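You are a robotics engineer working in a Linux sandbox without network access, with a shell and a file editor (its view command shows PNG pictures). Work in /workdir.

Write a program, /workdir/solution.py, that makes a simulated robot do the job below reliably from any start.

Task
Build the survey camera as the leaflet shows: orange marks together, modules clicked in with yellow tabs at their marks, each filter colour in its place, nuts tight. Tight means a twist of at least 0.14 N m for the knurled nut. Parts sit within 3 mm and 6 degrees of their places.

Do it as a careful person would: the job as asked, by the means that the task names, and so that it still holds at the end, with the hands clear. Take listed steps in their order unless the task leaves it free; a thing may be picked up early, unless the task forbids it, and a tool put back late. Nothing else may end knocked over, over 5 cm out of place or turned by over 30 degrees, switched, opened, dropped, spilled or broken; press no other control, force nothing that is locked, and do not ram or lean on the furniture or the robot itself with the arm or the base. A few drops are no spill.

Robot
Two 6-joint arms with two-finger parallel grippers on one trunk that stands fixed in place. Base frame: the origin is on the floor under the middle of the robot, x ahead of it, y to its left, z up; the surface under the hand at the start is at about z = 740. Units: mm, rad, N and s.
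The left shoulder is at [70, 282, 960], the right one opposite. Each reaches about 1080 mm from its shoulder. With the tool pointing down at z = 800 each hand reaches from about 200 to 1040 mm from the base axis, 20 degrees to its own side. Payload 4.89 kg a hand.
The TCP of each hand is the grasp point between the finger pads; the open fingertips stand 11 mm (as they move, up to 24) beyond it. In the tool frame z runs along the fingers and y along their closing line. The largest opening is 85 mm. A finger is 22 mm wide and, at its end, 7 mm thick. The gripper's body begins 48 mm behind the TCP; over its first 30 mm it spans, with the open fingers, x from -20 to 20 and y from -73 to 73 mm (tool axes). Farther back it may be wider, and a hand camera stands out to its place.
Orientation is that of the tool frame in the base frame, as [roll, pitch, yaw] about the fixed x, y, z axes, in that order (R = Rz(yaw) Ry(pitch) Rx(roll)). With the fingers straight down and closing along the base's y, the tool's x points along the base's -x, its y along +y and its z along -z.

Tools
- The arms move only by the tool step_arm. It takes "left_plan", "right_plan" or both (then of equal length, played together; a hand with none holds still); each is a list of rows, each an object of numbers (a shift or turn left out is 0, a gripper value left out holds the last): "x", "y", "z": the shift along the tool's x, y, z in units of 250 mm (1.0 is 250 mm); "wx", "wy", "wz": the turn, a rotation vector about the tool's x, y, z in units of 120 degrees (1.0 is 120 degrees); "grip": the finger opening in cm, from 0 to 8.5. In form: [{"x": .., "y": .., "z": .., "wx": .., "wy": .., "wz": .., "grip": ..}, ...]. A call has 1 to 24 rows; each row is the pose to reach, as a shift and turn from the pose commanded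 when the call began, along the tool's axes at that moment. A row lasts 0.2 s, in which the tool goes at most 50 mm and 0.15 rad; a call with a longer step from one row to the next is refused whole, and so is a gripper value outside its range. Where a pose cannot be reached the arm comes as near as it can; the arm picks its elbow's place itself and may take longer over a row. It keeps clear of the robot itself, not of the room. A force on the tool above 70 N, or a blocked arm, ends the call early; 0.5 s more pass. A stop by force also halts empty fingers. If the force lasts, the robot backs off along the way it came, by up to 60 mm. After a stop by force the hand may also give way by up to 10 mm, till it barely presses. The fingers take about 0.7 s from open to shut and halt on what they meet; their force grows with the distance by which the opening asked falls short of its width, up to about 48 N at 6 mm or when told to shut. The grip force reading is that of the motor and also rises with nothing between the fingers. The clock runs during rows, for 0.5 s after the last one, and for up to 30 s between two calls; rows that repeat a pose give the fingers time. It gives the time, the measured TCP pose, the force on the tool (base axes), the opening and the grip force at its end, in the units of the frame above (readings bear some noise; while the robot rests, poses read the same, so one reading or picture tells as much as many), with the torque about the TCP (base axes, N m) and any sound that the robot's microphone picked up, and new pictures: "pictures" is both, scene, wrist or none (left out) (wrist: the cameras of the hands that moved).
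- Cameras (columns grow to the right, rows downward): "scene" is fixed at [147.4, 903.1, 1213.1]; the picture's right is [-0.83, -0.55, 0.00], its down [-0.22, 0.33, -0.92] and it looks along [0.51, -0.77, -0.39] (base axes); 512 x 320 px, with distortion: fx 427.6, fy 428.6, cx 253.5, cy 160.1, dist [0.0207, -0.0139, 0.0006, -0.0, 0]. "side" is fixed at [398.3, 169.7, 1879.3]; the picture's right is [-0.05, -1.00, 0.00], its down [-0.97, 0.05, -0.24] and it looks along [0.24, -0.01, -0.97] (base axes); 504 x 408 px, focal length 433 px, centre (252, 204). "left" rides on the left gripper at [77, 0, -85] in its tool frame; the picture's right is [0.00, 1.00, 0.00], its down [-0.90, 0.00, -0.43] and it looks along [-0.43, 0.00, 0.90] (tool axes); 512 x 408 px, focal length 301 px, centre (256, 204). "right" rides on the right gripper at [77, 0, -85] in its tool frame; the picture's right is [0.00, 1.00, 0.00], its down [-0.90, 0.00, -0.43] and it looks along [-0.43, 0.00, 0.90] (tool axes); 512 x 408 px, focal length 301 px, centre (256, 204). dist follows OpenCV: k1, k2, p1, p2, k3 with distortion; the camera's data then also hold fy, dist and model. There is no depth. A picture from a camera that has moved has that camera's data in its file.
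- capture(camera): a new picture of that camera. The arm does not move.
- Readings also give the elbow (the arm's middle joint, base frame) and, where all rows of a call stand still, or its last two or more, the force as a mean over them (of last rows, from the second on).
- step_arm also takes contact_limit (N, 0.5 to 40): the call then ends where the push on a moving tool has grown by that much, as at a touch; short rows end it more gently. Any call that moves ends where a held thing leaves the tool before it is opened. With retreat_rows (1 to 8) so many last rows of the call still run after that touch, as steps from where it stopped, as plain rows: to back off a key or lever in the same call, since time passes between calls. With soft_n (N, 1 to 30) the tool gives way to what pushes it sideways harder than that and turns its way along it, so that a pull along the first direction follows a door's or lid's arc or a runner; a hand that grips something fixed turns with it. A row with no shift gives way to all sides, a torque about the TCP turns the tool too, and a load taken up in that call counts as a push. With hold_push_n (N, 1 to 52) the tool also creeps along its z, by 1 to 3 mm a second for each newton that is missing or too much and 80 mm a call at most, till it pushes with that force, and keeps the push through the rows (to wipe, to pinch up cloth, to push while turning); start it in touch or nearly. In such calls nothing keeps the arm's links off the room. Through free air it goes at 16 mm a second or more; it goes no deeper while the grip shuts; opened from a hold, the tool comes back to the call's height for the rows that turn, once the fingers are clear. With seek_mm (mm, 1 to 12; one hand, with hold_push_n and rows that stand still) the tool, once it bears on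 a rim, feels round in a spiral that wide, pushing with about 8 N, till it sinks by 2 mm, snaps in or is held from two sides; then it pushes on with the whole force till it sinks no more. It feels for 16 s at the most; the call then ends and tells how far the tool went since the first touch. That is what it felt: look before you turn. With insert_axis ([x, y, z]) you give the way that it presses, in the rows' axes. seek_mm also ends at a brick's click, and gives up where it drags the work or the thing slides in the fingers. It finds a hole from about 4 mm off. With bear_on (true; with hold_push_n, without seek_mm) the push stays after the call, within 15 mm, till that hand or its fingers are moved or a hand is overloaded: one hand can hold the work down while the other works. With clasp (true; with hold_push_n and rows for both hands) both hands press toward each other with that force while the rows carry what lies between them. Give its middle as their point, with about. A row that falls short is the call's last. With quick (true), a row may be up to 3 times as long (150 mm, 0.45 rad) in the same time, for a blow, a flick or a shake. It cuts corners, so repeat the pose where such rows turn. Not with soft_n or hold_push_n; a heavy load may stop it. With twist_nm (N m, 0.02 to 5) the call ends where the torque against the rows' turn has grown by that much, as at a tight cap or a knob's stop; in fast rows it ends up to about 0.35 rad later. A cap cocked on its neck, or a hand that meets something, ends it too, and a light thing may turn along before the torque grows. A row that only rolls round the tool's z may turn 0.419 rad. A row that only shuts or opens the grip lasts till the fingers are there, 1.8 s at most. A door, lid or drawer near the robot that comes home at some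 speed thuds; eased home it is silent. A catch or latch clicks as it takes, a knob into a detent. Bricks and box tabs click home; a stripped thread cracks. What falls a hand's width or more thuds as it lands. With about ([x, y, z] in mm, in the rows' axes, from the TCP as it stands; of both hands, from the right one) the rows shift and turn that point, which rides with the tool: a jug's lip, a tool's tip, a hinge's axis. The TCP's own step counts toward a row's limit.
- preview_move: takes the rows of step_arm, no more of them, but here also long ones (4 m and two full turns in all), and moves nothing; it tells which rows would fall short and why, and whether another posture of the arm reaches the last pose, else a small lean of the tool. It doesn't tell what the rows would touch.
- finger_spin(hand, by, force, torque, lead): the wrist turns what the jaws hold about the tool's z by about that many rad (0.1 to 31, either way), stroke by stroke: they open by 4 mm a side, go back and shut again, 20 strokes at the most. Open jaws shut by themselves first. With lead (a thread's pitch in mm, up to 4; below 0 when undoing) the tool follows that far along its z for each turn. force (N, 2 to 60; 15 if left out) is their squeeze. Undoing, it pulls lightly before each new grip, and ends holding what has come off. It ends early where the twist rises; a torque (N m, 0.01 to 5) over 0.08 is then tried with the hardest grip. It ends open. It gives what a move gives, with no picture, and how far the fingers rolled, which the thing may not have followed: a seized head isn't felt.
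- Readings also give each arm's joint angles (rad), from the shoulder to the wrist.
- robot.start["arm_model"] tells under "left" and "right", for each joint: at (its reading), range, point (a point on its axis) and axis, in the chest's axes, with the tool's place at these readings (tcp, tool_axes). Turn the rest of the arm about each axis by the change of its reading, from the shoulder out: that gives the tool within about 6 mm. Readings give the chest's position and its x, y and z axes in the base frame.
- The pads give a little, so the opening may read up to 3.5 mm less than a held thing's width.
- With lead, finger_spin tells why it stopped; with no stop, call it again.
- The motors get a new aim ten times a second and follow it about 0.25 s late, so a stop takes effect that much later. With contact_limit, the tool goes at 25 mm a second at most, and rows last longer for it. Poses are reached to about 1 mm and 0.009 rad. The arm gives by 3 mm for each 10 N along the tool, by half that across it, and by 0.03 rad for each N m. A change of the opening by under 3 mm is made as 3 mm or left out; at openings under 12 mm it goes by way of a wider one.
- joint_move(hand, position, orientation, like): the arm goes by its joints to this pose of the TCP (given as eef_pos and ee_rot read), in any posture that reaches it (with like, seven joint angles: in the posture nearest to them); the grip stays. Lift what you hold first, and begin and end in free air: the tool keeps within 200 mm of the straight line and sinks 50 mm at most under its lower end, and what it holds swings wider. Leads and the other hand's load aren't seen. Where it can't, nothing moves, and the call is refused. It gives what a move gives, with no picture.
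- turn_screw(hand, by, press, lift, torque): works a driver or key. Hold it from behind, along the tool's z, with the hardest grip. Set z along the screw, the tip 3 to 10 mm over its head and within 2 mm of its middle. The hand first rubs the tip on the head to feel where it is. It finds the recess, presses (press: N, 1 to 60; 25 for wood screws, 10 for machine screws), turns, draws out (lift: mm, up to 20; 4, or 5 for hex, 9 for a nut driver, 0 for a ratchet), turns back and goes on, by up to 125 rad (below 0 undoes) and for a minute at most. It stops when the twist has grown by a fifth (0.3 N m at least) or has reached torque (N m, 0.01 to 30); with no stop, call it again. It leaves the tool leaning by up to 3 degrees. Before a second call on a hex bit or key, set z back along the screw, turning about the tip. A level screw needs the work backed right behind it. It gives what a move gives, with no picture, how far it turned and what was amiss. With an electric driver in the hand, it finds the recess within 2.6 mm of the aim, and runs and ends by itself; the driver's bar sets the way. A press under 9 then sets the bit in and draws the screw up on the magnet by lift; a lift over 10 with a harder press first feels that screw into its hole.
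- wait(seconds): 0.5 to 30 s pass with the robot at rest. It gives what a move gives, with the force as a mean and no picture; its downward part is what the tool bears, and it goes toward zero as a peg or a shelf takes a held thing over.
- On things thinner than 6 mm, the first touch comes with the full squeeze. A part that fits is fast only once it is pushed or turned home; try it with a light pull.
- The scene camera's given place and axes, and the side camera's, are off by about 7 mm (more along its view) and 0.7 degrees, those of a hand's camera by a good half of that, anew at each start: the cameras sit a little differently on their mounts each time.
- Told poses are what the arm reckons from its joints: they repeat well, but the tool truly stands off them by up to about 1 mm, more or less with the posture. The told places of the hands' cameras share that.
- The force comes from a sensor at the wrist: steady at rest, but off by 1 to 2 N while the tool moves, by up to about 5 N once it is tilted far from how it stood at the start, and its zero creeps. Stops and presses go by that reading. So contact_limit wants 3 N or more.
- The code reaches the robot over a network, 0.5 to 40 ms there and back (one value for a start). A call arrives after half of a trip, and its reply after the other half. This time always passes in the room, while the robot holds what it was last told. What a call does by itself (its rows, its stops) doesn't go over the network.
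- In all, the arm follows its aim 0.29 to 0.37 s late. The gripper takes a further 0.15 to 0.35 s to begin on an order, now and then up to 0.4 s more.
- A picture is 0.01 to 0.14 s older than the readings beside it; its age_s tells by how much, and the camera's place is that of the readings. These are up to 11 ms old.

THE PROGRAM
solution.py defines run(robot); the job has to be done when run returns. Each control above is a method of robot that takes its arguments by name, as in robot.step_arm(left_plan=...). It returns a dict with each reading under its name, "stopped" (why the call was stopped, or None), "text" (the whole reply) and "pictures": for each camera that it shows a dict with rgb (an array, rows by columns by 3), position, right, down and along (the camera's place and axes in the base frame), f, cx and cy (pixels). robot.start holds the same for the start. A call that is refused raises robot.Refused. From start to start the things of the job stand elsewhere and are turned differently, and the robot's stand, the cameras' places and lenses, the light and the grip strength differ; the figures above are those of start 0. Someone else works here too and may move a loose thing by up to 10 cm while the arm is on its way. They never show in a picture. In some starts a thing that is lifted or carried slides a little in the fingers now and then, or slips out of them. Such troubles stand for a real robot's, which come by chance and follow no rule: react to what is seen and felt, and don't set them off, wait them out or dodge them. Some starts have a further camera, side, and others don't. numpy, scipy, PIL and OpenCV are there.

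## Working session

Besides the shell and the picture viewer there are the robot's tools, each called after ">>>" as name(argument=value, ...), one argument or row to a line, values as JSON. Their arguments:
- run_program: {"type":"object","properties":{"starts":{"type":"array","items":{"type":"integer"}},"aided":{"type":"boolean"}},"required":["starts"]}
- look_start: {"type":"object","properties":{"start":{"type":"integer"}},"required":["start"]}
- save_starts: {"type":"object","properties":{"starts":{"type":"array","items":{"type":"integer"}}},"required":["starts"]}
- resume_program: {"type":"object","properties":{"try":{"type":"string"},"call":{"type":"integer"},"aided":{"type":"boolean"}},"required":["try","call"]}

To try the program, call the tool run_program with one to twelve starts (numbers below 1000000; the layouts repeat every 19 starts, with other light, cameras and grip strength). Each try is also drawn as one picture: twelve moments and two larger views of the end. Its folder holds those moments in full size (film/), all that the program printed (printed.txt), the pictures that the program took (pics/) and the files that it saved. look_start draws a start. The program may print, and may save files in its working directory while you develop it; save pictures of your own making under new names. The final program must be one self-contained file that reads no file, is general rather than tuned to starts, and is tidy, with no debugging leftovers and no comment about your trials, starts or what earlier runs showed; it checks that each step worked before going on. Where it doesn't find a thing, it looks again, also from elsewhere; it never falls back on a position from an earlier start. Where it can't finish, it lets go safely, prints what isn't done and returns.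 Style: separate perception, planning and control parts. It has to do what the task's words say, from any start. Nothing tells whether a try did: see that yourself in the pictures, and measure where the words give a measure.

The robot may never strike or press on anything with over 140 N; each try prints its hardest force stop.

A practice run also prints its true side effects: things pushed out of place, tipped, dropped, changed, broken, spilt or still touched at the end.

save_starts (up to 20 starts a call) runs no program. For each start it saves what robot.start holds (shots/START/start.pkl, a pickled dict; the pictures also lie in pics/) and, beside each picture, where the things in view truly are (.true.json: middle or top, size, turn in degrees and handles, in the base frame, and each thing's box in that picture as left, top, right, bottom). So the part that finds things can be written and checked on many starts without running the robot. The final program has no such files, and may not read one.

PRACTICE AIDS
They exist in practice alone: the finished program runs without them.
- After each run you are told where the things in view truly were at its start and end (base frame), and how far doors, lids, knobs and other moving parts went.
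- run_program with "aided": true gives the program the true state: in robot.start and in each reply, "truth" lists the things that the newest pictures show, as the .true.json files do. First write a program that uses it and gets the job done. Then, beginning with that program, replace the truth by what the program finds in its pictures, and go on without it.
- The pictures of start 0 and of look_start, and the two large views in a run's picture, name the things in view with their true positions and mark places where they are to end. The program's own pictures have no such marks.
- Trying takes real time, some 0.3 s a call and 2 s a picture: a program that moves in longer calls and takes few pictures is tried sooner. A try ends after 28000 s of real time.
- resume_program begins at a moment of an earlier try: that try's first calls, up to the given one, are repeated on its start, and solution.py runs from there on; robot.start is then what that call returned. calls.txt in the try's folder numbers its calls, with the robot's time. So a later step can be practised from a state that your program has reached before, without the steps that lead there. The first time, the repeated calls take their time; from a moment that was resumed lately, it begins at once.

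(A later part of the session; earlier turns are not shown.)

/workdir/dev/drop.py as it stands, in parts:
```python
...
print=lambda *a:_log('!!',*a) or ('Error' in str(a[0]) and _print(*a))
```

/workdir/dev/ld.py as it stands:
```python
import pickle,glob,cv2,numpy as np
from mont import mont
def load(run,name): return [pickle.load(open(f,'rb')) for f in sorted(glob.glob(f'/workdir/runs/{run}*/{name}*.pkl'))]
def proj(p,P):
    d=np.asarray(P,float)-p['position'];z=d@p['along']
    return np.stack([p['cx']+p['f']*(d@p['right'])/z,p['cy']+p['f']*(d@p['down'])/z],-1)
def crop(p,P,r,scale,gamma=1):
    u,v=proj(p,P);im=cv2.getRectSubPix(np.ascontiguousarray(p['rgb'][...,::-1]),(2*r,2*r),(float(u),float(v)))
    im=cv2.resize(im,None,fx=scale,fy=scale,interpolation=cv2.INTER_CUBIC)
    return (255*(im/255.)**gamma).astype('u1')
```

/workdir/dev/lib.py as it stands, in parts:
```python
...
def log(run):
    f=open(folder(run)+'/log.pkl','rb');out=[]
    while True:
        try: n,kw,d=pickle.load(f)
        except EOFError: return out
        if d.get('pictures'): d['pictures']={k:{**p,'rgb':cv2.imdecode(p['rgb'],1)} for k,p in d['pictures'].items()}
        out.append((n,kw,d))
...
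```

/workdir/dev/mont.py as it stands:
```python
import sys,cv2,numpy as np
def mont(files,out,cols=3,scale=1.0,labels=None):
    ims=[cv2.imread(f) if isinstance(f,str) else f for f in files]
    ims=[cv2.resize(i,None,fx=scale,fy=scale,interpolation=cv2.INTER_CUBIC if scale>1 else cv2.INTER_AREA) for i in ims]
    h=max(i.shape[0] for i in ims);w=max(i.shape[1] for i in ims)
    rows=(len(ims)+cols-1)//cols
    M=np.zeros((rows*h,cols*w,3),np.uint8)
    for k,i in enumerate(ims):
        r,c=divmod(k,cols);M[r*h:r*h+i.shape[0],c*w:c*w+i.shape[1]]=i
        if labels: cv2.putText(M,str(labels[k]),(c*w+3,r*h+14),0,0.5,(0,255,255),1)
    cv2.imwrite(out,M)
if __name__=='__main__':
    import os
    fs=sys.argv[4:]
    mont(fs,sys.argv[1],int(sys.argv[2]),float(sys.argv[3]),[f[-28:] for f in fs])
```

```bash
cd /workdir; cat runs/017_start52/printed.txt | tail -5; grep -nE "DROP|!!|hunt|relocate|take_stock" runs/017_start52/trace.txt | cut -c1-230 | tail -60; tail -5 runs/017_start52/calls.txt | cut -c1-200
```

```text
1:#0 t0 take_stock (0,)
5:#41   take_stock -> [('boa', 969, 247), ('cov', 909, -195), ('nut', 701, 90), ('nut', 751, -18), ('nut', 817, 78), ('whi', 721, -402), ('nut', 802, -24), ('blu', 704, -191), ('gre', 704, -287), ('pur', 920, -408), ('mod', 760, 1
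6:#41 t74 relocate L nut [750.98 -18.29 740.72 -30.  ] -> [784.   -74.   740.72 -75.  ] cost 5 tilt 0 w17.2 slants 0 0 gaps 30.2 30.2
9:#56 t102 relocate L nut [816.94  77.82 740.72 -15.  ] -> [714.   122.   740.72  30.  ] cost 4 tilt 0 w17.2 slants 0 0 gaps 30.2 30.2
12:#72 t132 relocate R nut [802.13 -24.01 740.72  15.  ] -> [714.   -74.   740.72  15.  ] cost 1 tilt 0 w17.2 slants 0 0 gaps 30.2 30.2
15:#85 t161 relocate R yellow filter cup [740.65  41.05 740.72  30.  ] -> [ 770.   -186.    748.72   15.  ] cost 9 tilt 0 w31.5 slants 0 0 gaps 44.5 44.5
27:!! Trying again: the left arm stopped on its way: stopped in row 17 (left hand): the held thing left the tool; the commanded pose is now the measured one.
28:!! Trying again: the board slipped from the fingers.
29:#123 t239 take_stock (2,)
30:#141-150 hunt board -> [810.36  35.08 767.87 172.98  24.66] s0.63 stray True
31:#150   take_stock -> [('cov', 909, -195), ('nut', 716, 121), ('nut', 785, -76), ('nut', 714, -76), ('nut', 702, 90), ('blu', 706, -193), ('gre', 705, -286), ('whi', 721, -401), ('mod', 760, 120), ('pur', 920, -408), ('yel', 769
32:#150 t306 relocate L board [810.36  35.08 767.87 172.98] -> [924.    52.   740.72 -90.  ] cost 72 tilt 12 w48.0 slants 13 12 gaps 61.0 61.0
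34:#159 t339 take_stock ()
36:#179   take_stock -> [('boa', 923, 51), ('cov', 909, -195), ('nut', 785, -76), ('nut', 716, 121), ('nut', 714, -77), ('nut', 702, 90), ('whi', 721, -402), ('gre', 704, -287), ('blu', 706, -191), ('mod', 824, 210), ('mod', 760, 
65:!! Trying again: the module lies otherwise than planned.
71:!! Trying again: the module at (46, 25) found nothing to stand on.
131:!! Trying again: the fingers did not close on the white filter cup.
164:!! Trying again: no filter cup can be brought to its place.
165:#478 t920 take_stock (1,)
166:!! Trying again: step_arm was refused: row 1 steps farther than a row can; nothing moved.
167:#502 t969 take_stock (2,)
168:!! Trying again: step_arm was refused: row 1 steps farther than a row can; nothing moved.
169:#526 t1022 take_stock (3,)
170:#544-553 hunt white filter cup -> [1098.77 -246.03  754.65   66.27   79.36] s0.00 stray True
172:#555   take_stock -> [('cov', 910, -196), ('nut', 713, -75), ('nut', 784, -74), ('nut', 715, 121), ('nut', 701, 89), ('whi*', 1099, -246)]
173:!! Trying again: no filter cup can be brought to its place.
174:#555 t1092 take_stock (4,)
175:#573-584 hunt white filter cup -> [1109.29 -235.52  757.65    0.89  104.76] s0.00 stray True
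177:#590   take_stock -> [('cov', 911, -196), ('nut', 714, -76), ('nut', 716, 121), ('nut', 702, 90), ('nut', 784, -74), ('whi*', 1109, -236)]
178:!! Trying again: no filter cup can be brought to its place.
179:#590 t1170 take_stock (5,)
180:!! Trying again: step_arm was refused: row 1 steps farther than a row can; nothing moved.
181:#615 t1221 take_stock (6,)
182:!! Trying again: step_arm was refused: row 1 steps farther than a row can; nothing moved.
183:#640 t1271 take_stock (7,)
184:!! Trying again: step_arm was refused: row 1 steps farther than a row can; nothing moved.
185:#665 t1321 take_stock (8,)
186:!! Trying again: step_arm was refused: row 1 steps farther than a row can; nothing moved.
187:#690 t1371 take_stock (9,)
188:!! Trying again: step_arm was refused: row 1 steps farther than a row can; nothing moved.
189:#714 t1419 take_stock (10,)
728 1439.4 s capture
729 1441.8 s step_arm
730 1441.9 s capture
731 1443.7 s step_arm
732 1443.8 s capture
```

```bash
cd /workdir; cat src/b_models.py
```

```text
# ======================================================================================
# The kit: dimensions, the leaflet's plan, and the edges by which each part is recognised
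# ======================================================================================

BENCH_Z = 740.0
TRAY_FLOOR = 8.0
TRAY_RIM = 16.0
SOCKETS = [(x, y) for y in (25.0, -25.0) for x in (-46.0, 0.0, 46.0)]
FILTER_ORDER = ['green', 'red', 'white', 'blue', 'yellow', 'purple']  # as SOCKETS
STUDS = [(-71.0, -41.0), (71.0, 41.0), (-71.0, 41.0), (71.0, -41.0)]
STUD_TOP = 46.0
TAB_ANGLE = np.radians(200)
BOARD_SEAT = 8.0       # heights over the chassis' underside
MODULE_SEAT = 10.0
CUP_SEAT = 14.0
COVER_SEAT = 12.0
NUT_SEAT = 37.0
THREAD_PITCH = 0.8
THREAD_TURN = 37.5     # from the thread's start down to the cover

# Hues, as the logarithms of red over green and of blue over green.
BENCH_HUE = (-0.30, 0.20)
TRAY_HUE = (0.62, -0.08)
FILTER_HUES = {'green': (-0.66, -0.47), 'red': (0.92, -0.05), 'white': (0.0, 0.0),
               'blue': (-0.37, 0.54), 'yellow': (0.19, -1.15), 'purple': (0.35, 0.58)}
# Every paint in the scene: its hue, its brightness and how far that varies, and the share of it
# that mirrors its surroundings.
PAINTS = {'bench': (BENCH_HUE, -0.05, 0.25, 0.0), 'tray': (TRAY_HUE, 0.25, 0.3, 0.05),
          'tray rim': ((0.7, -0.05), -0.05, 0.45, 0.2),
          'dark': ((-0.04, 0.07), -1.0, 0.45, 0.45), 'board': ((-0.22, 0.42), -0.3, 0.25, 0.2),
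          'shaded white': ((-0.05, 0.05), -0.15, 0.4, 0.55),
          **{name: (hue, 0.45 if name == 'white' else -0.3, 0.3, 0.15) for name, hue in FILTER_HUES.items()}}

# How the colour changes on crossing an edge outward, as weights of red, green and blue.
ANY = (0.0, 0.0, 0.0)
BRIGHTER = (0.58, 0.58, 0.58)
DARKER = (-0.58, -0.58, -0.58)
BLUER = (0.0, 0.3, 0.95)
REDDER = (0.97, 0.2, 0.0)
LESS_RED = (-0.55, 0.35, 0.75)
LESS_WHITE = (0.0, -0.7, -0.7)
LESS_YELLOW = (-0.3, -0.8, 0.5)


def circle(x, y, radius, count=24, hole=False):
    """An outline: level points with their outward normals."""
    normals = direction(np.arange(count) * 2 * np.pi / count).T
    return np.array([x, y]) + radius * normals, -normals if hole else normals


def rectangle(length, width, corner=0.0, spacing=6.0, corner_count=0, x=0.0, hole=False):
    points, normals = [], []
    for side in range(4):
        out, half = (length / 2, width / 2) if side % 2 == 0 else (width / 2, length / 2)
        count = max(1, round(2 * (half - corner) / spacing))
        along = ((np.arange(count) + 0.5) / count * 2 - 1) * (half - corner)
        arc = direction((np.arange(corner_count) + 0.5) / max(corner_count, 1) * np.pi / 2).T
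        spin = turn(UP * side * np.pi / 2)[:2, :2].T
        points += [np.c_[np.full(count, out), along] @ spin,
                   ([out - corner, half - corner] + corner * arc) @ spin]
        normals += [np.tile([1.0, 0.0], (count, 1)) @ spin, arc @ spin]
    return np.vstack(points) + [x, 0], np.vstack(normals) * (-1 if hole else 1)


def rim(outline, low, high, eye, colour, only=None):
    """Edge samples (point, tangent, normal, colour) of an upright wall seen from eye: its foot
    where it faces the eye, else its top. only keeps the 'near' or the 'far' ones."""
    points, normals = outline
    near = np.sum((eye[:2] - points) * normals, axis=1) > 0
    zero = np.zeros(len(points))
    rows = np.c_[points, np.where(near, low, high), -normals[:, 1], normals[:, 0], zero,
                 normals, zero, np.tile(colour, (len(points), 1))]
    return rows if only is None else rows[near == (only == 'near')]


def flanks(x, y, radius, low, high, eye, colour, count=5):
    """Edge samples of the two straight sides of an upright cylinder."""
    offset = eye[:2] - (x, y)
    distance = np.linalg.norm(offset)
    if distance < 0.2 * abs(eye[2]) + radius:
        return np.empty((0, 12))
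    bearing, spread = np.arctan2(offset[1], offset[0]), np.arccos(radius / distance)
    normals = direction(bearing + np.array([-spread, spread])).T
    return np.array([[*((x, y) + radius * n), z, *UP, *n, 0, *colour]
                     for n in normals for z in np.linspace(low, high, count)])


def clear_of(rows, cylinders, eye, either_side=False):
    """The samples that no upright cylinder (x, y, radius, low, high) hides or, with
    either_side, stands behind."""
    if len(cylinders) == 0 or len(rows) == 0:
        return rows
    cylinders = np.asarray(cylinders, float)
    ray = eye - rows[:, :3]
    slope = (ray[:, :2] / ray[:, 2:])[:, None]
    offset = rows[:, None, :2] - cylinders[:, :2]
    low, high = cylinders[:, 3] - rows[:, 2:3], cylinders[:, 4] - rows[:, 2:3]
    if not either_side:
        low = np.maximum(low, 0.0)
    rise = -np.sum(offset * slope, axis=2) / (np.sum(slope ** 2, axis=2) + 1e-9)
    rise = np.minimum(np.maximum(rise, low), high)
    hit = (np.linalg.norm(offset + rise[..., None] * slope, axis=2) < cylinders[:, 2]) & (high > low)
    return rows[~hit.any(axis=1)]


POSTS = [(x, y, r, 0, top) for x, y in STUDS for r, top in ((5.0, 35.0), (3.2, STUD_TOP + 0.5))]
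CONNECTOR = [(x, 0, 5.0, 2, 13.4) for x in np.linspace(-20, 20, 9)]
HANDLE = [(x, 0, 9.0, 25, 37.5) for x in np.linspace(-19, 19, 7)]
LENS_BLOCK = [(0, y, 7.3, 8, 20) for y in (-4, 0, 4)]


def chassis_rim_edges(eye):
    rows = [rim(rectangle(166, 106, 10, 5, 3), 11.7, 11.7, eye, DARKER),
            rim(rectangle(160.2, 100.2, 15, 6, hole=True), 11.7, 11.7, eye, DARKER, 'near')]
    return np.vstack([clear_of(np.vstack(rows), POSTS, eye)]
                     + [flanks(x, y, 4.5, 14, 30, eye, ANY) for x, y in STUDS])


def chassis_edges(eye):
    ribs = [rim(rectangle(4.2, 79.5, spacing=8, x=x), 6.8, 6.8, eye, DARKER, 'near') for x in (-52, 0, 52)]
    return np.vstack([chassis_rim_edges(eye), clear_of(np.vstack(ribs), POSTS, eye)])


def board_edges(eye):
    rows = [rim(rectangle(128, 86, 4, 5), 0.3, 2, eye, REDDER)]
    for x, y in SOCKETS:
        rows += [rim(circle(x, y, 16.0), 2, 5.7, eye, BLUER),
                 rim(circle(x, y, 13.3, hole=True), 2, 5.7, eye, BLUER)]
    return np.vstack([clear_of(np.vstack(rows), CONNECTOR, eye),
                      rim(rectangle(47.8, 7.9, spacing=3), 13.5, 13.5, eye, DARKER)])


def module_edges(eye):
    tab = apply(flat_pose(0, 0, 0, TAB_ANGLE), (13.0, 0, 0))
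    base = rim(circle(0, 0, 12.6, 36), 0.3, 7.7, eye, BRIGHTER)
    block = rim(rectangle(13.1, 20.8, 6.5, 2.5, 4), 19.4, 19.4, eye, ANY, 'far')
    points, normals = rectangle(2.0, 6.4, spacing=1.6, x=12.8)
    spin = turn(UP * TAB_ANGLE)[:2, :2].T
    marker = rim((points @ spin, normals @ spin), 5.9, 8.3, eye, LESS_YELLOW)
    return np.vstack([clear_of(base, LENS_BLOCK + [(tab[0], tab[1], 3.4, 5, 8.5)], eye, True),
                      clear_of(block, [(0, 0, 13.2, 0, 8.2)], eye, True),
                      clear_of(marker, LENS_BLOCK + [(0, 0, 11.5, 0, 8)], eye)])


def cup_edges(eye):
    body = np.vstack([rim(circle(0, 0, 15.8, 32), 0.3, 18.3, eye, ANY),
                      rim(circle(0, 0, 15.8, 32), 18.3, 18.3, eye, DARKER, 'near')])
    return np.vstack([clear_of(body, [(0, 0, 12.8, 19, 24)], eye),
                      rim(circle(0, 0, 8.35), 24.5, 24.5, eye, BRIGHTER),
                      flanks(0, 0, 15.7, 4, 15, eye, ANY, 3)])


def cover_edges(eye):
    rows = [rim(rectangle(166.2, 106.2, 10.2, 6, 2), 25, 25, eye, LESS_WHITE)]
    rows += [rim(circle(x, y, 13.0, hole=True), 25, 25, eye, LESS_WHITE) for x, y in SOCKETS]
    rows += [rim(circle(x, y, 2.8, 8, hole=True), 25, 25, eye, LESS_WHITE) for x, y in STUDS]
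    return clear_of(np.vstack(rows), HANDLE, eye)


def nut_edges(eye):
    return np.vstack([rim(circle(0, 0, 8.7, 28), 3.4, 10.9, eye, BRIGHTER),
                      rim(circle(0, 0, 2.75, 8), 11.7, 11.7, eye, BRIGHTER)])


def wall_edges(length):
    """The outer face of a tray's wall, which runs along y and looks toward x."""
    along = np.arange(12 - length / 2, length / 2 - 12, 8.0)
    outline = np.c_[0 * along, along], np.tile([1.0, 0.0], (len(along), 1))
    return lambda eye: rim(outline, 0, TRAY_RIM, eye, LESS_RED)


def lifted(edges, height):
    """The edges of a part that lies this much above the frame's origin."""
    return lambda eye: edges(eye - UP * height) + height * np.eye(12)[2]


def block(length, width, corner, low, high, paint, x=0.0, y=0.0):
    """An upright solid with round corners or, with no paint, a hollow in the blocks before it."""
    return length, width, corner, low, high, paint, x, y


def pegs(places, radius, low, high, paint):
    return [block(2 * radius, 2 * radius, radius, low, high, paint, x, y) for x, y in places]


MIDDLE = [(0, 0)]
TAB = [13 * direction(TAB_ANGLE + angle) for angle in (-0.15, 0, 0.15)]
BLOCKS = {
    'chassis': [block(166, 106, 10, 0, 12, 'white'), block(160, 100, 7, 4, 12, None)]
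    + pegs(STUDS, 4.5, 4, 34, 'shaded white') + pegs(STUDS, 2.5, 34, STUD_TOP, 'white'),
    'board': [block(128, 86, 4, 0, 2, 'board'), block(48, 8, 0, 2, 13.5, 'white')]
    + pegs(SOCKETS, 16, 2, 6, 'dark') + pegs(SOCKETS, 13.3, 2, 6, None),
    'cover': [block(166, 106, 10, 0, 25, 'white'), block(50, 14.5, 2, 25, 37, 'white')]
    + pegs(SOCKETS, 13, 0, 25, None),
    'module': pegs(MIDDLE, 12.6, 0, 8, 'dark') + pegs(TAB, 1.5, 5, 8, 'yellow')
    + [block(13.1, 20.8, 6.5, 8, 20, 'dark'), block(12, 6, 0, 0, 1, 'yellow')],
    'filter cup': pegs(MIDDLE, 15.8, 0, 18, 'own') + pegs(MIDDLE, 13.5, 0, 17, None)
    + pegs(MIDDLE, 12.8, 18, 24, 'own') + pegs(MIDDLE, 8.4, 17, 24, 'dark'),
    'nut': pegs(MIDDLE, 7.5, 0, 12, 'dark') + pegs(MIDDLE, 8.7, 2, 11, 'dark'),
}


def sphere_points(count):
    """Directions spread evenly all round."""
    z = np.linspace(-1, 1, 2 * count + 1)[1::2]
    return np.c_[direction(2.39996 * np.arange(count)).T * np.sqrt(1 - z ** 2)[:, None], z]


SIGHT_LINES = sphere_points(400)
SKIN_SAMPLES = 2000


@dataclass
class Skin:
    """A part's surface as faces of 1 mm cubes, in no order. A normal's length is the true area
    of its face. exposed tells, for each of the SIGHT_LINES, which of the first faces show."""
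    points: np.ndarray
    normals: np.ndarray
    paints: np.ndarray
    exposed: np.ndarray


@functools.lru_cache(maxsize=None)
def skin_of(name, colour):
    low, shape = np.array([-87, -57, -4]) + 0.5, (174, 114, 54)
    x, y, z = np.meshgrid(*map(np.add, map(np.arange, shape), low), indexing='ij', sparse=True)
    solid, numbers = np.full(shape, -1), {paint: number for number, paint in enumerate(PAINTS)}
    for length, width, corner, foot, top, paint, mid_x, mid_y in BLOCKS[name]:
        beyond = np.hypot(np.maximum(abs(x - mid_x) - length / 2 + corner, 0),
                          np.maximum(abs(y - mid_y) - width / 2 + corner, 0))
        solid[(beyond <= corner) & (z > foot) & (z < top)] = numbers.get(colour if paint == 'own' else paint, -1)
    faces = np.vstack([np.c_[cells, np.tile(step, (len(cells), 1))] for step in np.r_[np.eye(3, dtype=int), -np.eye(3, dtype=int)]
                       for cells in [np.argwhere((solid >= 0) & (np.roll(solid, -step, (0, 1, 2)) < 0))]])
    cells, steps = np.hsplit(np.random.default_rng(0).permutation(faces), 2)
    paints, middles = solid[tuple(cells.T)], cells + steps / 2
    paints[(paints == numbers['white']) & (steps[:, 2] == 0)] = numbers['shaded white']
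    slopes = np.gradient(ndimage.gaussian_filter(np.float32(solid < 0), 1.0))
    normals = np.column_stack([ndimage.map_coordinates(slope, middles.T, order=1) for slope in slopes]) + 0.01 * steps
    exposed = np.ones((len(SIGHT_LINES), min(len(cells), SKIN_SAMPLES)), bool)
    for distance in (3, 5, 7, 10, 14, 19, 25):
        ahead = np.round((cells + 1.5 * steps)[:SKIN_SAMPLES] + distance * SIGHT_LINES[:, None]).astype(int)
        exposed &= solid[tuple(np.moveaxis(np.clip(ahead, 0, np.subtract(shape, 1)), -1, 0))] < 0
    return Skin(low + middles, normals / np.abs(normals).sum(axis=1, keepdims=True), paints, exposed)


def discs(points, radius, top):
    return [(x, y, radius, top) for x, y in points]


def slab(length, width, top, radius=8.0):
    """Discs that fill a rectangle."""
    xs, ys = (np.linspace(radius - size / 2, size / 2 - radius, int(size / radius)) for size in (length, width))
    return discs(itertools.product(xs, ys), radius, top)


@dataclass(frozen=True)
class Grip:
    """Where the fingers take a part: x, y and the height of their tips in its frame, the width
    there, and the tool's heading in that frame (None where the part is round). drawback counts
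    against the grip. A makeshift one serves only to fetch the part out of a tight place, for
    which the fingers may stand aside of its middle. One whose tips go beyond its point is for
    a fallen part, and takes it from any side."""
    x: float
    y: float
    tips: float
    width: float
    heading: float = None
    drawback: float = 0.0
    makeshift: bool = False
    aside: float = 0.0
    beyond: float = 0.0


@dataclass(frozen=True, eq=False)
class Kind:
    """A kind of part. face is the height of most of its edges; body, what it takes up, as discs
    (x, y, radius, top); mark, the places of its orange mark; entry, the height over its seat at
    which it begins to mate; guide, the edges by which the next part is aimed at it."""
    name: str
    edges: object
    height: float
    face: float
    body: list
    grips: list
    entry: float = 0.0
    mark: list = None
    guide: object = None

    @property
    def round(self):
        return len(self.body) == 1 and self.grips[0].heading is None

    @property
    def radius(self):
        return max(np.hypot(x, y) + radius for x, y, radius, _ in self.body)


END_WALLS = [Grip(x, y, 6.5, 3.0, np.pi / 2) for x in (-81.5, 81.5) for y in (-12, 12)]
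SIDE_WALLS = [Grip(x, y, 6.5, 3.0, 0.0) for x in (-26, 26) for y in (-51.5, 51.5)]
CHASSIS = Kind('chassis', chassis_edges, STUD_TOP, 11.7,
               slab(166, 106, 12) + discs(STUDS, 4.5, 34) + discs(STUDS, 2.5, STUD_TOP),
               END_WALLS + SIDE_WALLS, mark=[(-23, -46, 4), (-23, -48, 4), (-23, -53, 7), (-23, -51.5, 12)])
BOARD = Kind('board', board_edges, 13.5, 3.0, slab(128, 86, 5.7) + discs([c[:2] for c in CONNECTOR], 4, 13.5),
             [Grip(0, 0, 7.0, 8.0, 0.0), Grip(0, 0, 7.0, 48.0, np.pi / 2, 20)], 10.0, [(-23, -39, 2), (-23, -40, 2)])
COVER = Kind('cover', cover_edges, 37.0, 25.0, slab(166, 106, 25) + discs([c[:2] for c in HANDLE], 7, 37),
             [Grip(0, 0, 27.5, 14.5, 0.0), Grip(0, 0, 27.5, 50.0, np.pi / 2, 20)], 13.0, [(-23, -46, 25), (-23, -48, 25)])
MODULE = Kind('module', module_edges, 20.0, 9.0, [(0, 0, 13.0, 20)],
              [Grip(0, 0, 9.5, 14.0, np.pi / 2), Grip(0, 0, 4.0, 25.5, None, 30, True, beyond=4.0)]
              + [Grip(0, 0, 2.0, 25.5, None, 10, True, x) for x in (-4, 4)], 4.0)
CUP = Kind('filter cup', cup_edges, 24.0, 12.0, [(0, 0, 16.0, 24)],
           [Grip(0, 0, 10.0, 31.5), Grip(0, 0, 19.0, 25.0, None, 30, True),
            Grip(0, 0, 11.0, 31.5, None, 30, True, beyond=5.0)], 5.0)
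NUT = Kind('nut', nut_edges, 12.0, 7.0, [(0, 0, 8.8, 12)],
           [Grip(0, 0, 3.0, 17.2), Grip(0, 0, 9.1, 17.2, None, 90, True), Grip(0, 0, 7.0, 17.2, None, 30, True, beyond=3.0)]
           + [Grip(0, 0, 3.0, 17.2, None, 10, True, x) for x in (-5, 5)], 9.0)


@dataclass(eq=False)
class Part:
    """A part as it was seen. score tells how well its edges fitted, and mark how plainly the
    mark showed that tells its way round. A stray one lies where, or as, it can't be fitted from."""
    kind: Kind
    pose: np.ndarray
    score: float = 1.0
    mark: float = 1.0
    colour: str = ''
    stray: bool = False

    @property
    def name(self):
        return f'{self.colour} {self.kind.name}'.strip()

    @property
    def place(self):
        return self.pose[:2, 3]

    @property
    def skin(self):
        return skin_of(self.kind.name, self.colour)

    def discs(self):
        """What the part takes up in the room, as discs (x, y, radius, top)."""
        if self.stray:
            points = apply(self.pose, self.skin.points[:600])
            return np.c_[points[:, :2], np.full(len(points), 2.0), points[:, 2]]
        body = np.array(self.kind.body, float)
        tops = apply(self.pose, body[:, [0, 1, 3]])
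        return np.c_[tops[:, :2], body[:, 2], tops[:, 2]]

    def overlaps(self, other):
        """Whether the two parts take up the same ground."""
        mine, theirs = self.discs(), other.discs()
        return bool(np.any(cdist(mine[:, :2], theirs[:, :2]) < mine[:, 2:3] + theirs[:, 2] - 4))


@dataclass(frozen=True)
class Step:
    """One part of the leaflet, with its seat in the frame of the chassis."""
    kind: Kind
    x: float
    y: float
    z: float
    colour: str = ''

    @property
    def name(self):
        return f'{self.colour} {self.kind.name} at ({self.x:.0f}, {self.y:.0f})'.strip()

    def seat(self, chassis):
        return chassis @ flat_pose(self.x, self.y, self.z)


LEAFLET = ([Step(BOARD, 0, 0, BOARD_SEAT)]
           + [Step(MODULE, x, y, MODULE_SEAT) for x, y in SOCKETS]
           + [Step(CUP, x, y, CUP_SEAT, colour) for (x, y), colour in zip(SOCKETS, FILTER_ORDER)]
           + [Step(COVER, 0, 0, COVER_SEAT)]
           + [Step(NUT, x, y, NUT_SEAT) for x, y in STUDS])


def assembly_kind(done):
    """The chassis as it looks, and as it can be gripped, with these steps done."""
    body = CHASSIS.body + [(step.x + x, step.y + y, radius, step.z + top)
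                           for step in done for x, y, radius, top in step.kind.body]
    fitted = [(step.x, step.y, step.kind.radius + 0.5, 0, step.z + step.kind.height)
              for step in done if step.kind.mark is None]
    kinds = {step.kind for step in done}
    if COVER in kinds:
        return replace(CHASSIS, body=body, face=COVER_SEAT + COVER.face,
                       edges=lambda eye: clear_of(lifted(cover_edges, COVER_SEAT)(eye), fitted, eye),
                       grips=[replace(grip, tips=grip.tips + COVER_SEAT) for grip in COVER.grips],
                       mark=[(x, y, z + COVER_SEAT) for x, y, z in COVER.mark])
    if BOARD not in kinds:
        return CHASSIS

    def frame(eye):
        return clear_of(chassis_rim_edges(eye), fitted, eye)

    def board(eye):
        return clear_of(lifted(board_edges, BOARD_SEAT)(eye), POSTS + fitted, eye)

    filled = sum(step.kind is CUP for step in done) == len(SOCKETS)
    return replace(CHASSIS, body=body, grips=END_WALLS, edges=lambda eye: np.vstack([frame(eye), board(eye)]),
                   guide=frame if filled else board, mark=CHASSIS.mark + [(x, y, z + BOARD_SEAT) for x, y, z in BOARD.mark])
```

```bash
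cd /workdir; for r in runs/017_start*; do echo $r $(tail -1 $r/calls.txt | cut -c1-30) $(ls $r/pics | grep -c png) $(stat -c %s $r/log.pkl) $(stat -c %y $r/trace.txt | cut -c12-19); done; cat dev/rec.py; sed -n 125,136p runs/017_start52/trace.txt | cut -c1-220;  sed -n 160,165p runs/017_start52/trace.txt | cut -c1-220; cat runs/017_start52/printed.txt | head
```

```text
runs/017_start43 892 2336.3 s step_arm 189 61013557 12:29:40
runs/017_start44 970 2106.7 s step_arm 293 81788461 12:18:23
runs/017_start45 1317 3181.3 s step_arm 334 102062149 12:45:38
runs/017_start46 1018 2516.6 s step_arm 243 73553113 12:32:12
runs/017_start47 983 2165.8 s step_arm 342 113648801 12:22:14
runs/017_start48 1134 3069.3 s step_arm 345 108845999 12:35:25
runs/017_start49 1857 4292.3 s step_arm 694 210575377 12:55:29
runs/017_start50 1796 4176.3 s step_arm 517 152607678 12:55:35
runs/017_start51 1517 3819.1 s step_arm 609 187437884 12:51:11
runs/017_start52 732 1443.8 s capture 200 63293304 12:03:17
runs/017_start53 1552 3871.3 s step_arm 530 165072931 12:49:18
runs/017_start54 1566 3213.8 s step_arm 463 133059363 12:37:55

# ---- development recorder (never part of the final file) ----
import pickle as _pickle, traceback as _tb
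class _Rec:
    def __init__(s,robot):
        s._r=robot;s.start=robot.start;s.Refused=robot.Refused;s.n=0
        s._f=open('log.pkl','wb');s._save('start',{},robot.start)
    def _save(s,name,kw,d):
        e=dict(d)
        if e.get('pictures'): e['pictures']={k:{**p,'rgb':cv2.imencode('.png',np.ascontiguousarray(p['rgb']))[1]} for k,p in e['pictures'].items()}
        _pickle.dump((name,kw,e),s._f);s._f.flush()
    def __getattr__(s,name):
        f=getattr(s._r,name)
        def call(**kw):
            try: d=f(**kw)
            except s.Refused as x:
                s._save(name,kw,{'refused':str(x)});raise
            s.n+=1;s._save(name,kw,d);return d
        return call
def sp(m): return np.r_[m[:3,3],np.degrees(yaw_of(m)),np.degrees(lean_of(m))].round(2)
def show(m): return np.r_[m[:3,3],Rotation.from_matrix(m[:3,:3]).as_rotvec()*1000].round(2)
np.set_printoptions(suppress=True,linewidth=200)
#373 t757 insert seat z 754.7
#378   press -> (10.0,) {} z 754.5 F [-2.6, 1.5, 11.6] M [-0.03, 0.12, -0.03] gap 31.6  None
#380 t769 confirm 
#381   confirm -> [ 782.3    27.23  740.72 -177.42    0.  ] s0.74
#381 t769 fit R white filter cup [ 720.84 -401.91  740.72  -15.  ] -> white filter cup at (46, 25) cost 1 tilt 0 w31.5 slants 0 0 gaps 44.5 44.5
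#384   sight -> white filter cup [ 720.85 -400.5   740.72    0.  ] d1.4 s0.99 m1.00
!! Trying again: the fingers did not close on the white filter cup.
#391 t788 fit R purple filter cup [ 920.45 -408.42  740.72  -15.  ] -> purple filter cup at (46, -25) cost 3 tilt 0 w31.5 slants 0 0 gaps 44.5 44.5
#393   sight -> purple filter cup [ 920.38 -407.11  740.72    0.  ] d1.3 s0.95 m1.00
#398   grip -> gap 31.2
#401   sight -> chassis [ 781.65   28.21  740.72 -177.57] d1.2 s0.91 m0.61
#401 t805 insert seat z 754.7
#467 t906 insert seat z 754.7
#475   press -> (10.0,) {} z 754.3 F [-3.7, -2.2, 9.9] M [0.13, -0.1, -0.02] gap 31.6  None
#477 t920 confirm 
#478   confirm -> [ 782.27   28.82  740.72 -177.62    0.  ] s0.74
!! Trying again: no filter cup can be brought to its place.
#478 t920 take_stock (1,)
```

View /workdir/runs/017_start52/film.png

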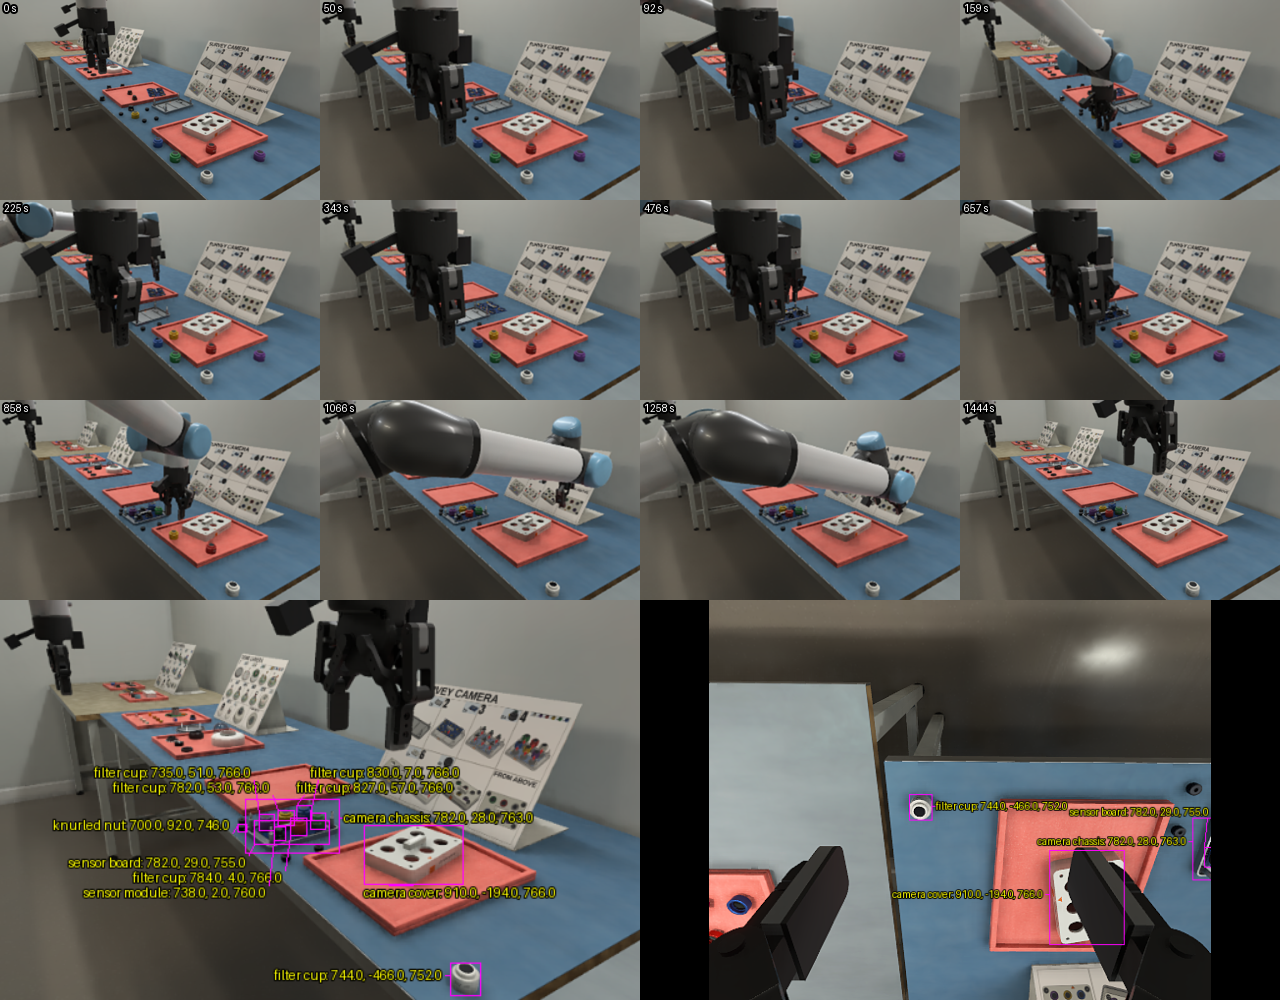

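```bash
cd /workdir; cat dev/lib.py; cat > dev/stops.py <<'E'
from lib import *
for run in sys.argv[1:]:
    n=0
    for name,kw,d in log(run):
        if 'refused' in d: continue
        s=d.get('stopped')
        if s and not any(w in s for w in('touch','twist','contact')):
            side='left' if 'left_plan' in kw or kw.get('hand')=='left' else 'right'
            print(run,n,s[:150],d[side+'_eef_pos'],d[side+'_force'])
        n+=1
E
cd dev; python3 stops.py 17_52 17_45 | cut -c1-260
```

```text
import glob,pickle,sys,os
for _f in sorted(glob.glob('/workdir/src/[a-y]_*.py')): exec(compile(open(_f).read(),_f,'exec'))
from mont import mont
from ld import load
def overlay(view,items,scale=3,hidden=None,crop=True,gamma=.7,pad=10):
    im=cv2.resize((255*(view.rgb[...,::-1]/255.)**gamma).astype('u1'),None,fx=scale,fy=scale,interpolation=cv2.INTER_CUBIC);A=[]
    h=view.hidden if hidden is None else hidden
    cs,_=cv2.findContours(cv2.resize(h,None,fx=scale,fy=scale,interpolation=cv2.INTER_NEAREST),cv2.RETR_LIST,cv2.CHAIN_APPROX_SIMPLE);cv2.drawContours(im,cs,-1,(255,128,0),1)
    for edges,pose in items:
        m=match_edges(view,edges,pose,2,hidden);ok=m.found&(abs(m.misfit(pose))<.8)
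        for u,o in zip(view.project(apply(pose,m.points)),ok):
            cv2.circle(im,tuple(((u+.5)*scale).astype(int).tolist()),1,(0,255,0) if o else (0,0,255),-1);A.append(u)
    if crop and A:
        lo=np.maximum((np.min(A,0)-pad)*scale,0).astype(int);hi=((np.max(A,0)+pad)*scale).astype(int);im=im[lo[1]:hi[1],lo[0]:hi[0]]
    return im
def show(m): return np.r_[m[:3,3],Rotation.from_matrix(m[:3,:3]).as_rotvec()*1000].round(2)
def sp(m): return np.r_[m[:3,3],np.degrees(yaw_of(m)),np.degrees(lean_of(m))].round(2)
np.set_printoptions(suppress=True,linewidth=200)
def folder(run):
    a,_,b=str(run).partition('_');return glob.glob(f'/workdir/runs/{int(a):03d}_start{b or "*"}')[0]
def log(run):
    f=open(folder(run)+'/log.pkl','rb');out=[]
    while True:
        try: n,kw,d=pickle.load(f)
        except EOFError: return out
        if d.get('pictures'): d['pictures']={k:{**p,'rgb':cv2.imdecode(p['rgb'],1)} for k,p in d['pictures'].items()}
        out.append((n,kw,d))
def shots(run):
    "call number -> (hand, picture, gap)"
    out={};gap={}
    for i,(n,kw,d) in enumerate(log(run)):
        for h in('left','right'):
            if h+'_finger_gap' in d: gap[h]=d[h+'_finger_gap']
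        if n!='start':
            for k,p in (d.get('pictures') or {}).items(): out[i]=(k,p,gap.get(k))
    return out
def gam(p,g=.6): return (255*(p['rgb'][...,::-1]/255.)**g).astype('u1')
17_52 54 stopped in row 7 (left hand): the force on the tool changed by as much as was asked; the commanded pose now lies on the row's line, as far along as th [784.6, -74.1, 767.4] [-0.2, 0.4, 1.1]
17_52 70 stopped in row 6 (left hand): the force on the tool changed by as much as was asked; the commanded pose now lies on the row's line, as far along as th [714.6, 122.6, 768.7] [0.4, -0.5, 1.0]
17_52 83 stopped in row 6 (right hand): the force on the tool changed by as much as was asked; the commanded pose now lies on the row's line, as far along as t [712.8, -73.5, 767.3] [-0.9, -0.5, 1.2]
17_52 98 stopped in row 6 (right hand): the force on the tool changed by as much as was asked; the commanded pose now lies on the row's line, as far along as t [769.2, -186.1, 782.1] [-0.7, -0.6, 1.1]
17_52 122 stopped in row 17 (left hand): the held thing left the tool; the commanded pose is now the measured one [786.6, 23.5, 839.5] [0.3, 0.0, 0.0]
17_52 157 stopped in row 7 (left hand): the force on the tool changed by as much as was asked; the commanded pose now lies on the row's line, as far along as th [919.5, 52.3, 770.9] [-0.4, 0.2, 1.5]
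17_52 191 stopped in row 10 (left hand): the force on the tool changed by as much as was asked; the commanded pose now lies on the row's line, as far along as t [783.9, 23.4, 778.3] [-0.5, 1.0, 1.4]
17_52 213 stopped in row 5 (left hand): the force on the tool changed by as much as was asked; the commanded pose now lies on the row's line, as far along as th [831.3, -1.0, 787.0] [-0.1, 0.7, 1.3]
17_52 234 stopped in row 5 (left hand): the force on the tool changed by as much as was asked; the commanded pose now lies on the row's line, as far along as th [786.2, -5.7, 787.1] [0.3, 0.3, 1.9]
17_52 247 stopped in row 1 (left hand): the force on the tool passed its limit at 70 N (the readings are from after the stop); the commanded pose is now the mea [788.6, 450.8, 775.6] [0.0, 0.1, 0.1]
17_52 261 stopped in row 5 (left hand): the force on the tool changed by as much as was asked; the commanded pose now lies on the row's line, as far along as th [789.3, 450.7, 776.5] [0.2, -0.1, 0.3]
17_52 283 stopped in row 4 (left hand): the force on the tool changed by as much as was asked; the commanded pose now lies on the row's line, as far along as th [740.6, -8.5, 789.5] [-0.1, 0.2, 1.3]
17_52 305 stopped in row 4 (left hand): the force on the tool changed by as much as was asked; the commanded pose now lies on the row's line, as far along as th [827.7, 51.0, 789.6] [0.6, 0.4, 0.7]
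17_52 329 stopped in row 4 (left hand): the force on the tool changed by as much as was asked; the commanded pose now lies on the row's line, as far along as th [783.8, 46.5, 789.3] [0.3, 0.1, 0.4]
17_52 356 stopped in row 4 (left hand): the force on the tool changed by as much as was asked; the commanded pose now lies on the row's line, as far along as th [740.2, 46.9, 789.5] [0.1, 0.1, 0.7]
17_52 377 stopped in row 6 (left hand): the force on the tool changed by as much as was asked; the commanded pose now lies on the row's line, as far along as th [826.9, 54.4, 787.9] [0.3, 0.3, 0.5]
17_52 409 stopped in row 7 (right hand): the force on the tool changed by as much as was asked; the commanded pose now lies on the row's line, as far along as t [735.0, 51.2, 788.2] [-0.6, -0.7, 0.9]
17_52 429 stopped in row 7 (right hand): the force on the tool changed by as much as was asked; the commanded pose now lies on the row's line, as far along as t [829.9, 6.7, 788.4] [0.1, -0.8, 1.2]
17_52 452 stopped in row 7 (right hand): the force on the tool changed by as much as was asked; the commanded pose now lies on the row's line, as far along as t [780.7, 52.6, 789.3] [-0.8, -0.1, 0.0]
17_52 474 stopped in row 7 (right hand): the force on the tool changed by as much as was asked; the commanded pose now lies on the row's line, as far along as t [783.6, 3.6, 787.9] [-1.5, -0.6, 1.4]
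17_45 61 stopped in row 5 (left hand): the force on the tool changed by as much as was asked; the commanded pose now lies on the row's line, as far along as th [672.2, -87.8, 774.6] [0.1, 0.3, 0.5]
17_45 86 stopped in row 7 (left hand): the held thing left the tool; the commanded pose is now the measured one [832.5, 129.1, 838.5] [0.8, 0.4, -1.1]
17_45 121 stopped in row 6 (left hand): the force on the tool changed by as much as was asked; the commanded pose now lies on the row's line, as far along as th [868.3, 247.7, 780.2] [1.0, 0.0, 0.0]
17_45 171 stopped in row 7 (left hand): the force on the tool changed by as much as was asked; the commanded pose now lies on the row's line, as far along as th [787.2, -1.7, 785.2] [0.4, 0.2, -1.2]
17_45 189 stopped in row 4 (left hand): the force on the tool changed by as much as was asked; the commanded pose now lies on the row's line, as far along as th [831.9, -28.2, 789.3] [0.7, -0.2, 0.7]
17_45 192 stopped in row 3 (left hand): it sank and bears again, or is held from two sides; the commanded pose is now the measured one [832.7, -27.9, 785.6] [-0.3, 0.3, 0.9]
17_45 210 stopped in row 3 (left hand): the force on the tool changed by as much as was asked; the commanded pose now lies on the row's line, as far along as th [785.5, -27.9, 789.8] [0.3, 0.7, 0.2]
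17_45 213 stopped in row 3 (left hand): it sank and bears again, or is held from two sides; the commanded pose is now the measured one [786.9, -26.4, 785.8] [0.7, -0.1, 0.0]
17_45 232 stopped in row 6 (left hand): the force on the tool changed by as much as was asked; the commanded pose now lies on the row's line, as far along as th [740.6, -26.9, 787.0] [0.6, -0.9, 0.2]
17_45 253 stopped in row 4 (right hand): the force on the tool changed by as much as was asked; the commanded pose now lies on the row's line, as far along as t [834.1, 23.2, 787.2] [0.4, -0.1, 1.2]
17_45 276 stopped in row 4 (left hand): the force on the tool changed by as much as was asked; the commanded pose now lies on the row's line, as far along as th [787.1, 23.1, 788.8] [0.6, 0.2, -0.7]
17_45 298 stopped in row 4 (left hand): the force on the tool changed by as much as was asked; the commanded pose now lies on the row's line, as far along as th [740.7, 22.6, 789.3] [0.7, 0.2, 0.2]
17_45 322 stopped in row 7 (left hand): the force on the tool changed by as much as was asked; the commanded pose now lies on the row's line, as far along as th [740.5, 26.1, 787.7] [0.1, 0.3, 0.3]
17_45 345 stopped in row 4 (left hand): the force on the tool changed by as much as was asked; the commanded pose now lies on the row's line, as far along as th [831.6, 24.0, 794.4] [1.0, 0.6, -0.9]
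17_45 366 stopped in row 7 (right hand): the force on the tool changed by as much as was asked; the commanded pose now lies on the row's line, as far along as t [739.6, -22.9, 788.1] [0.3, 0.1, 1.3]
17_45 383 stopped in row 7 (right hand): the force on the tool changed by as much as was asked; the commanded pose now lies on the row's line, as far along as t [832.0, -23.9, 788.3] [0.1, -0.3, 1.1]
17_45 406 stopped in row 7 (right hand): the force on the tool changed by as much as was asked; the commanded pose now lies on the row's line, as far along as t [786.3, -23.5, 788.5] [0.6, 0.0, 1.4]
17_45 428 stopped in row 8 (right hand): the force on the tool changed by as much as was asked; the commanded pose now lies on the row's line, as far along as t [785.7, 26.6, 785.4] [0.9, -0.3, 0.2]
17_45 433 stopped in row 7 (right hand): the force on the tool changed by as much as was asked; the commanded pose now lies on the row's line, as far along as t [764.1, -366.4, 779.2] [0.6, -0.2, 0.9]
17_45 457 stopped in row 7 (right hand): the force on the tool changed by as much as was asked; the commanded pose now lies on the row's line, as far along as t [788.4, 28.3, 789.4] [0.7, 0.2, 0.9]
17_45 508 stopped in row 6 (right hand): the force on the tool changed by as much as was asked; the commanded pose now lies on the row's line, as far along as t [755.3, -241.8, 800.7] [1.1, -0.3, 0.6]
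17_45 546 stopped in row 11 (right hand): the force on the tool changed by as much as was asked; the commanded pose now lies on the row's line, as far along as  [786.5, 2.4, 804.6] [0.7, -0.2, 1.6]
17_45 611 stopped in row 5 (left hand): the force on the tool changed by as much as was asked; the commanded pose now lies on the row's line, as far along as th [858.0, 41.0, 812.1] [0.9, 0.1, -1.0]
17_45 681 stopped in row 8 (left hand): the force on the tool changed by as much as was asked; the commanded pose now lies on the row's line, as far along as th [757.2, -89.4, 767.2] [0.8, 0.7, -0.9]
17_45 730 stopped in row 6 (left hand): the force on the tool changed by as much as was asked; the commanded pose now lies on the row's line, as far along as th [714.2, -38.0, 809.6] [0.9, -0.2, -0.8]
17_45 798 stopped in row 13 (left hand): the force on the tool changed by as much as was asked; the commanded pose now lies on the row's line, as far along as t [798.5, -20.6, 814.5] [0.4, 0.3, -0.5]
17_45 835 stopped in row 14 (left hand): the force on the tool changed by as much as was asked; the commanded pose now lies on the row's line, as far along as t [801.3, -22.2, 815.6] [0.5, 0.4, -1.4]
17_45 874 stopped in row 6 (right hand): the force on the tool changed by as much as was asked; the commanded pose now lies on the row's line, as far along as t [762.8, -91.5, 766.9] [0.8, -0.4, 1.3]
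17_45 921 stopped in row 6 (right hand): the force on the tool changed by as much as was asked; the commanded pose now lies on the row's line, as far along as t [769.3, -89.2, 768.0] [0.9, -0.4, 0.2]
17_45 941 stopped in row 4 (right hand): the force on the tool changed by as much as was asked; the commanded pose now lies on the row's line, as far along as t [857.2, -38.5, 814.2] [0.6, -0.5, 0.7]
17_45 944 stopped in row 3 (right hand): it sank and bears again, or is held from two sides; the commanded pose is now the measured one [856.8, -39.2, 805.0] [0.7, -0.9, 1.5]
17_45 948 stopped in row 7 (right hand): the force on the tool changed by as much as was asked; the commanded pose now lies on the row's line, as far along as t [768.9, -89.4, 768.0] [0.7, -0.5, 0.3]
17_45 1003 stopped in row 7 (right hand): the force on the tool changed by as much as was asked; the commanded pose now lies on the row's line, as far along as t [769.7, -89.7, 768.3] [0.8, -0.5, 0.7]
17_45 1018 stopped in row 5 (right hand): the force on the tool changed by as much as was asked; the commanded pose now lies on the row's line, as far along as t [857.2, -39.2, 812.9] [1.2, -1.1, 0.4]
17_45 1023 the force on the tool passed its limit at 70 N (the readings are from after the stop); the commanded pose is now the measured one [857.3, -38.9, 812.8] [0.8, 0.0, 5.8]
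17_45 1024 stopped in row 3 (right hand): the held thing left the tool; the commanded pose is now the measured one [857.2, -39.0, 838.3] [0.7, -0.4, -0.4]
17_45 1059 stopped in row 3 (left hand): the held thing left the tool; the commanded pose is now the measured one [854.6, -31.5, 837.3] [2.0, -0.1, -2.9]
17_45 1098 stopped in row 8 (left hand): the force on the tool changed by as much as was asked; the commanded pose now lies on the row's line, as far along as th [775.3, -99.3, 766.9] [2.8, -0.1, -0.5]
17_45 1136 stopped in row 6 (right hand): the held thing left the tool; the commanded pose is now the measured one [789.7, -88.2, 832.5] [0.9, -1.1, -0.4]
17_45 1178 stopped in row 5 (right hand): the force on the tool changed by as much as was asked; the commanded pose now lies on the row's line, as far along as t [862.6, -34.1, 810.9] [0.7, -0.9, -0.2]
17_45 1252 stopped in row 6 (left hand): the force on the tool changed by as much as was asked; the commanded pose now lies on the row's line, as far along as th [756.5, -87.7, 767.8] [1.7, 0.6, -1.6]
17_45 1300 stopped in row 6 (right hand): the force on the tool changed by as much as was asked; the commanded pose now lies on the row's line, as far along as t [716.9, 42.5, 812.0] [0.9, -0.4, -0.2]
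```

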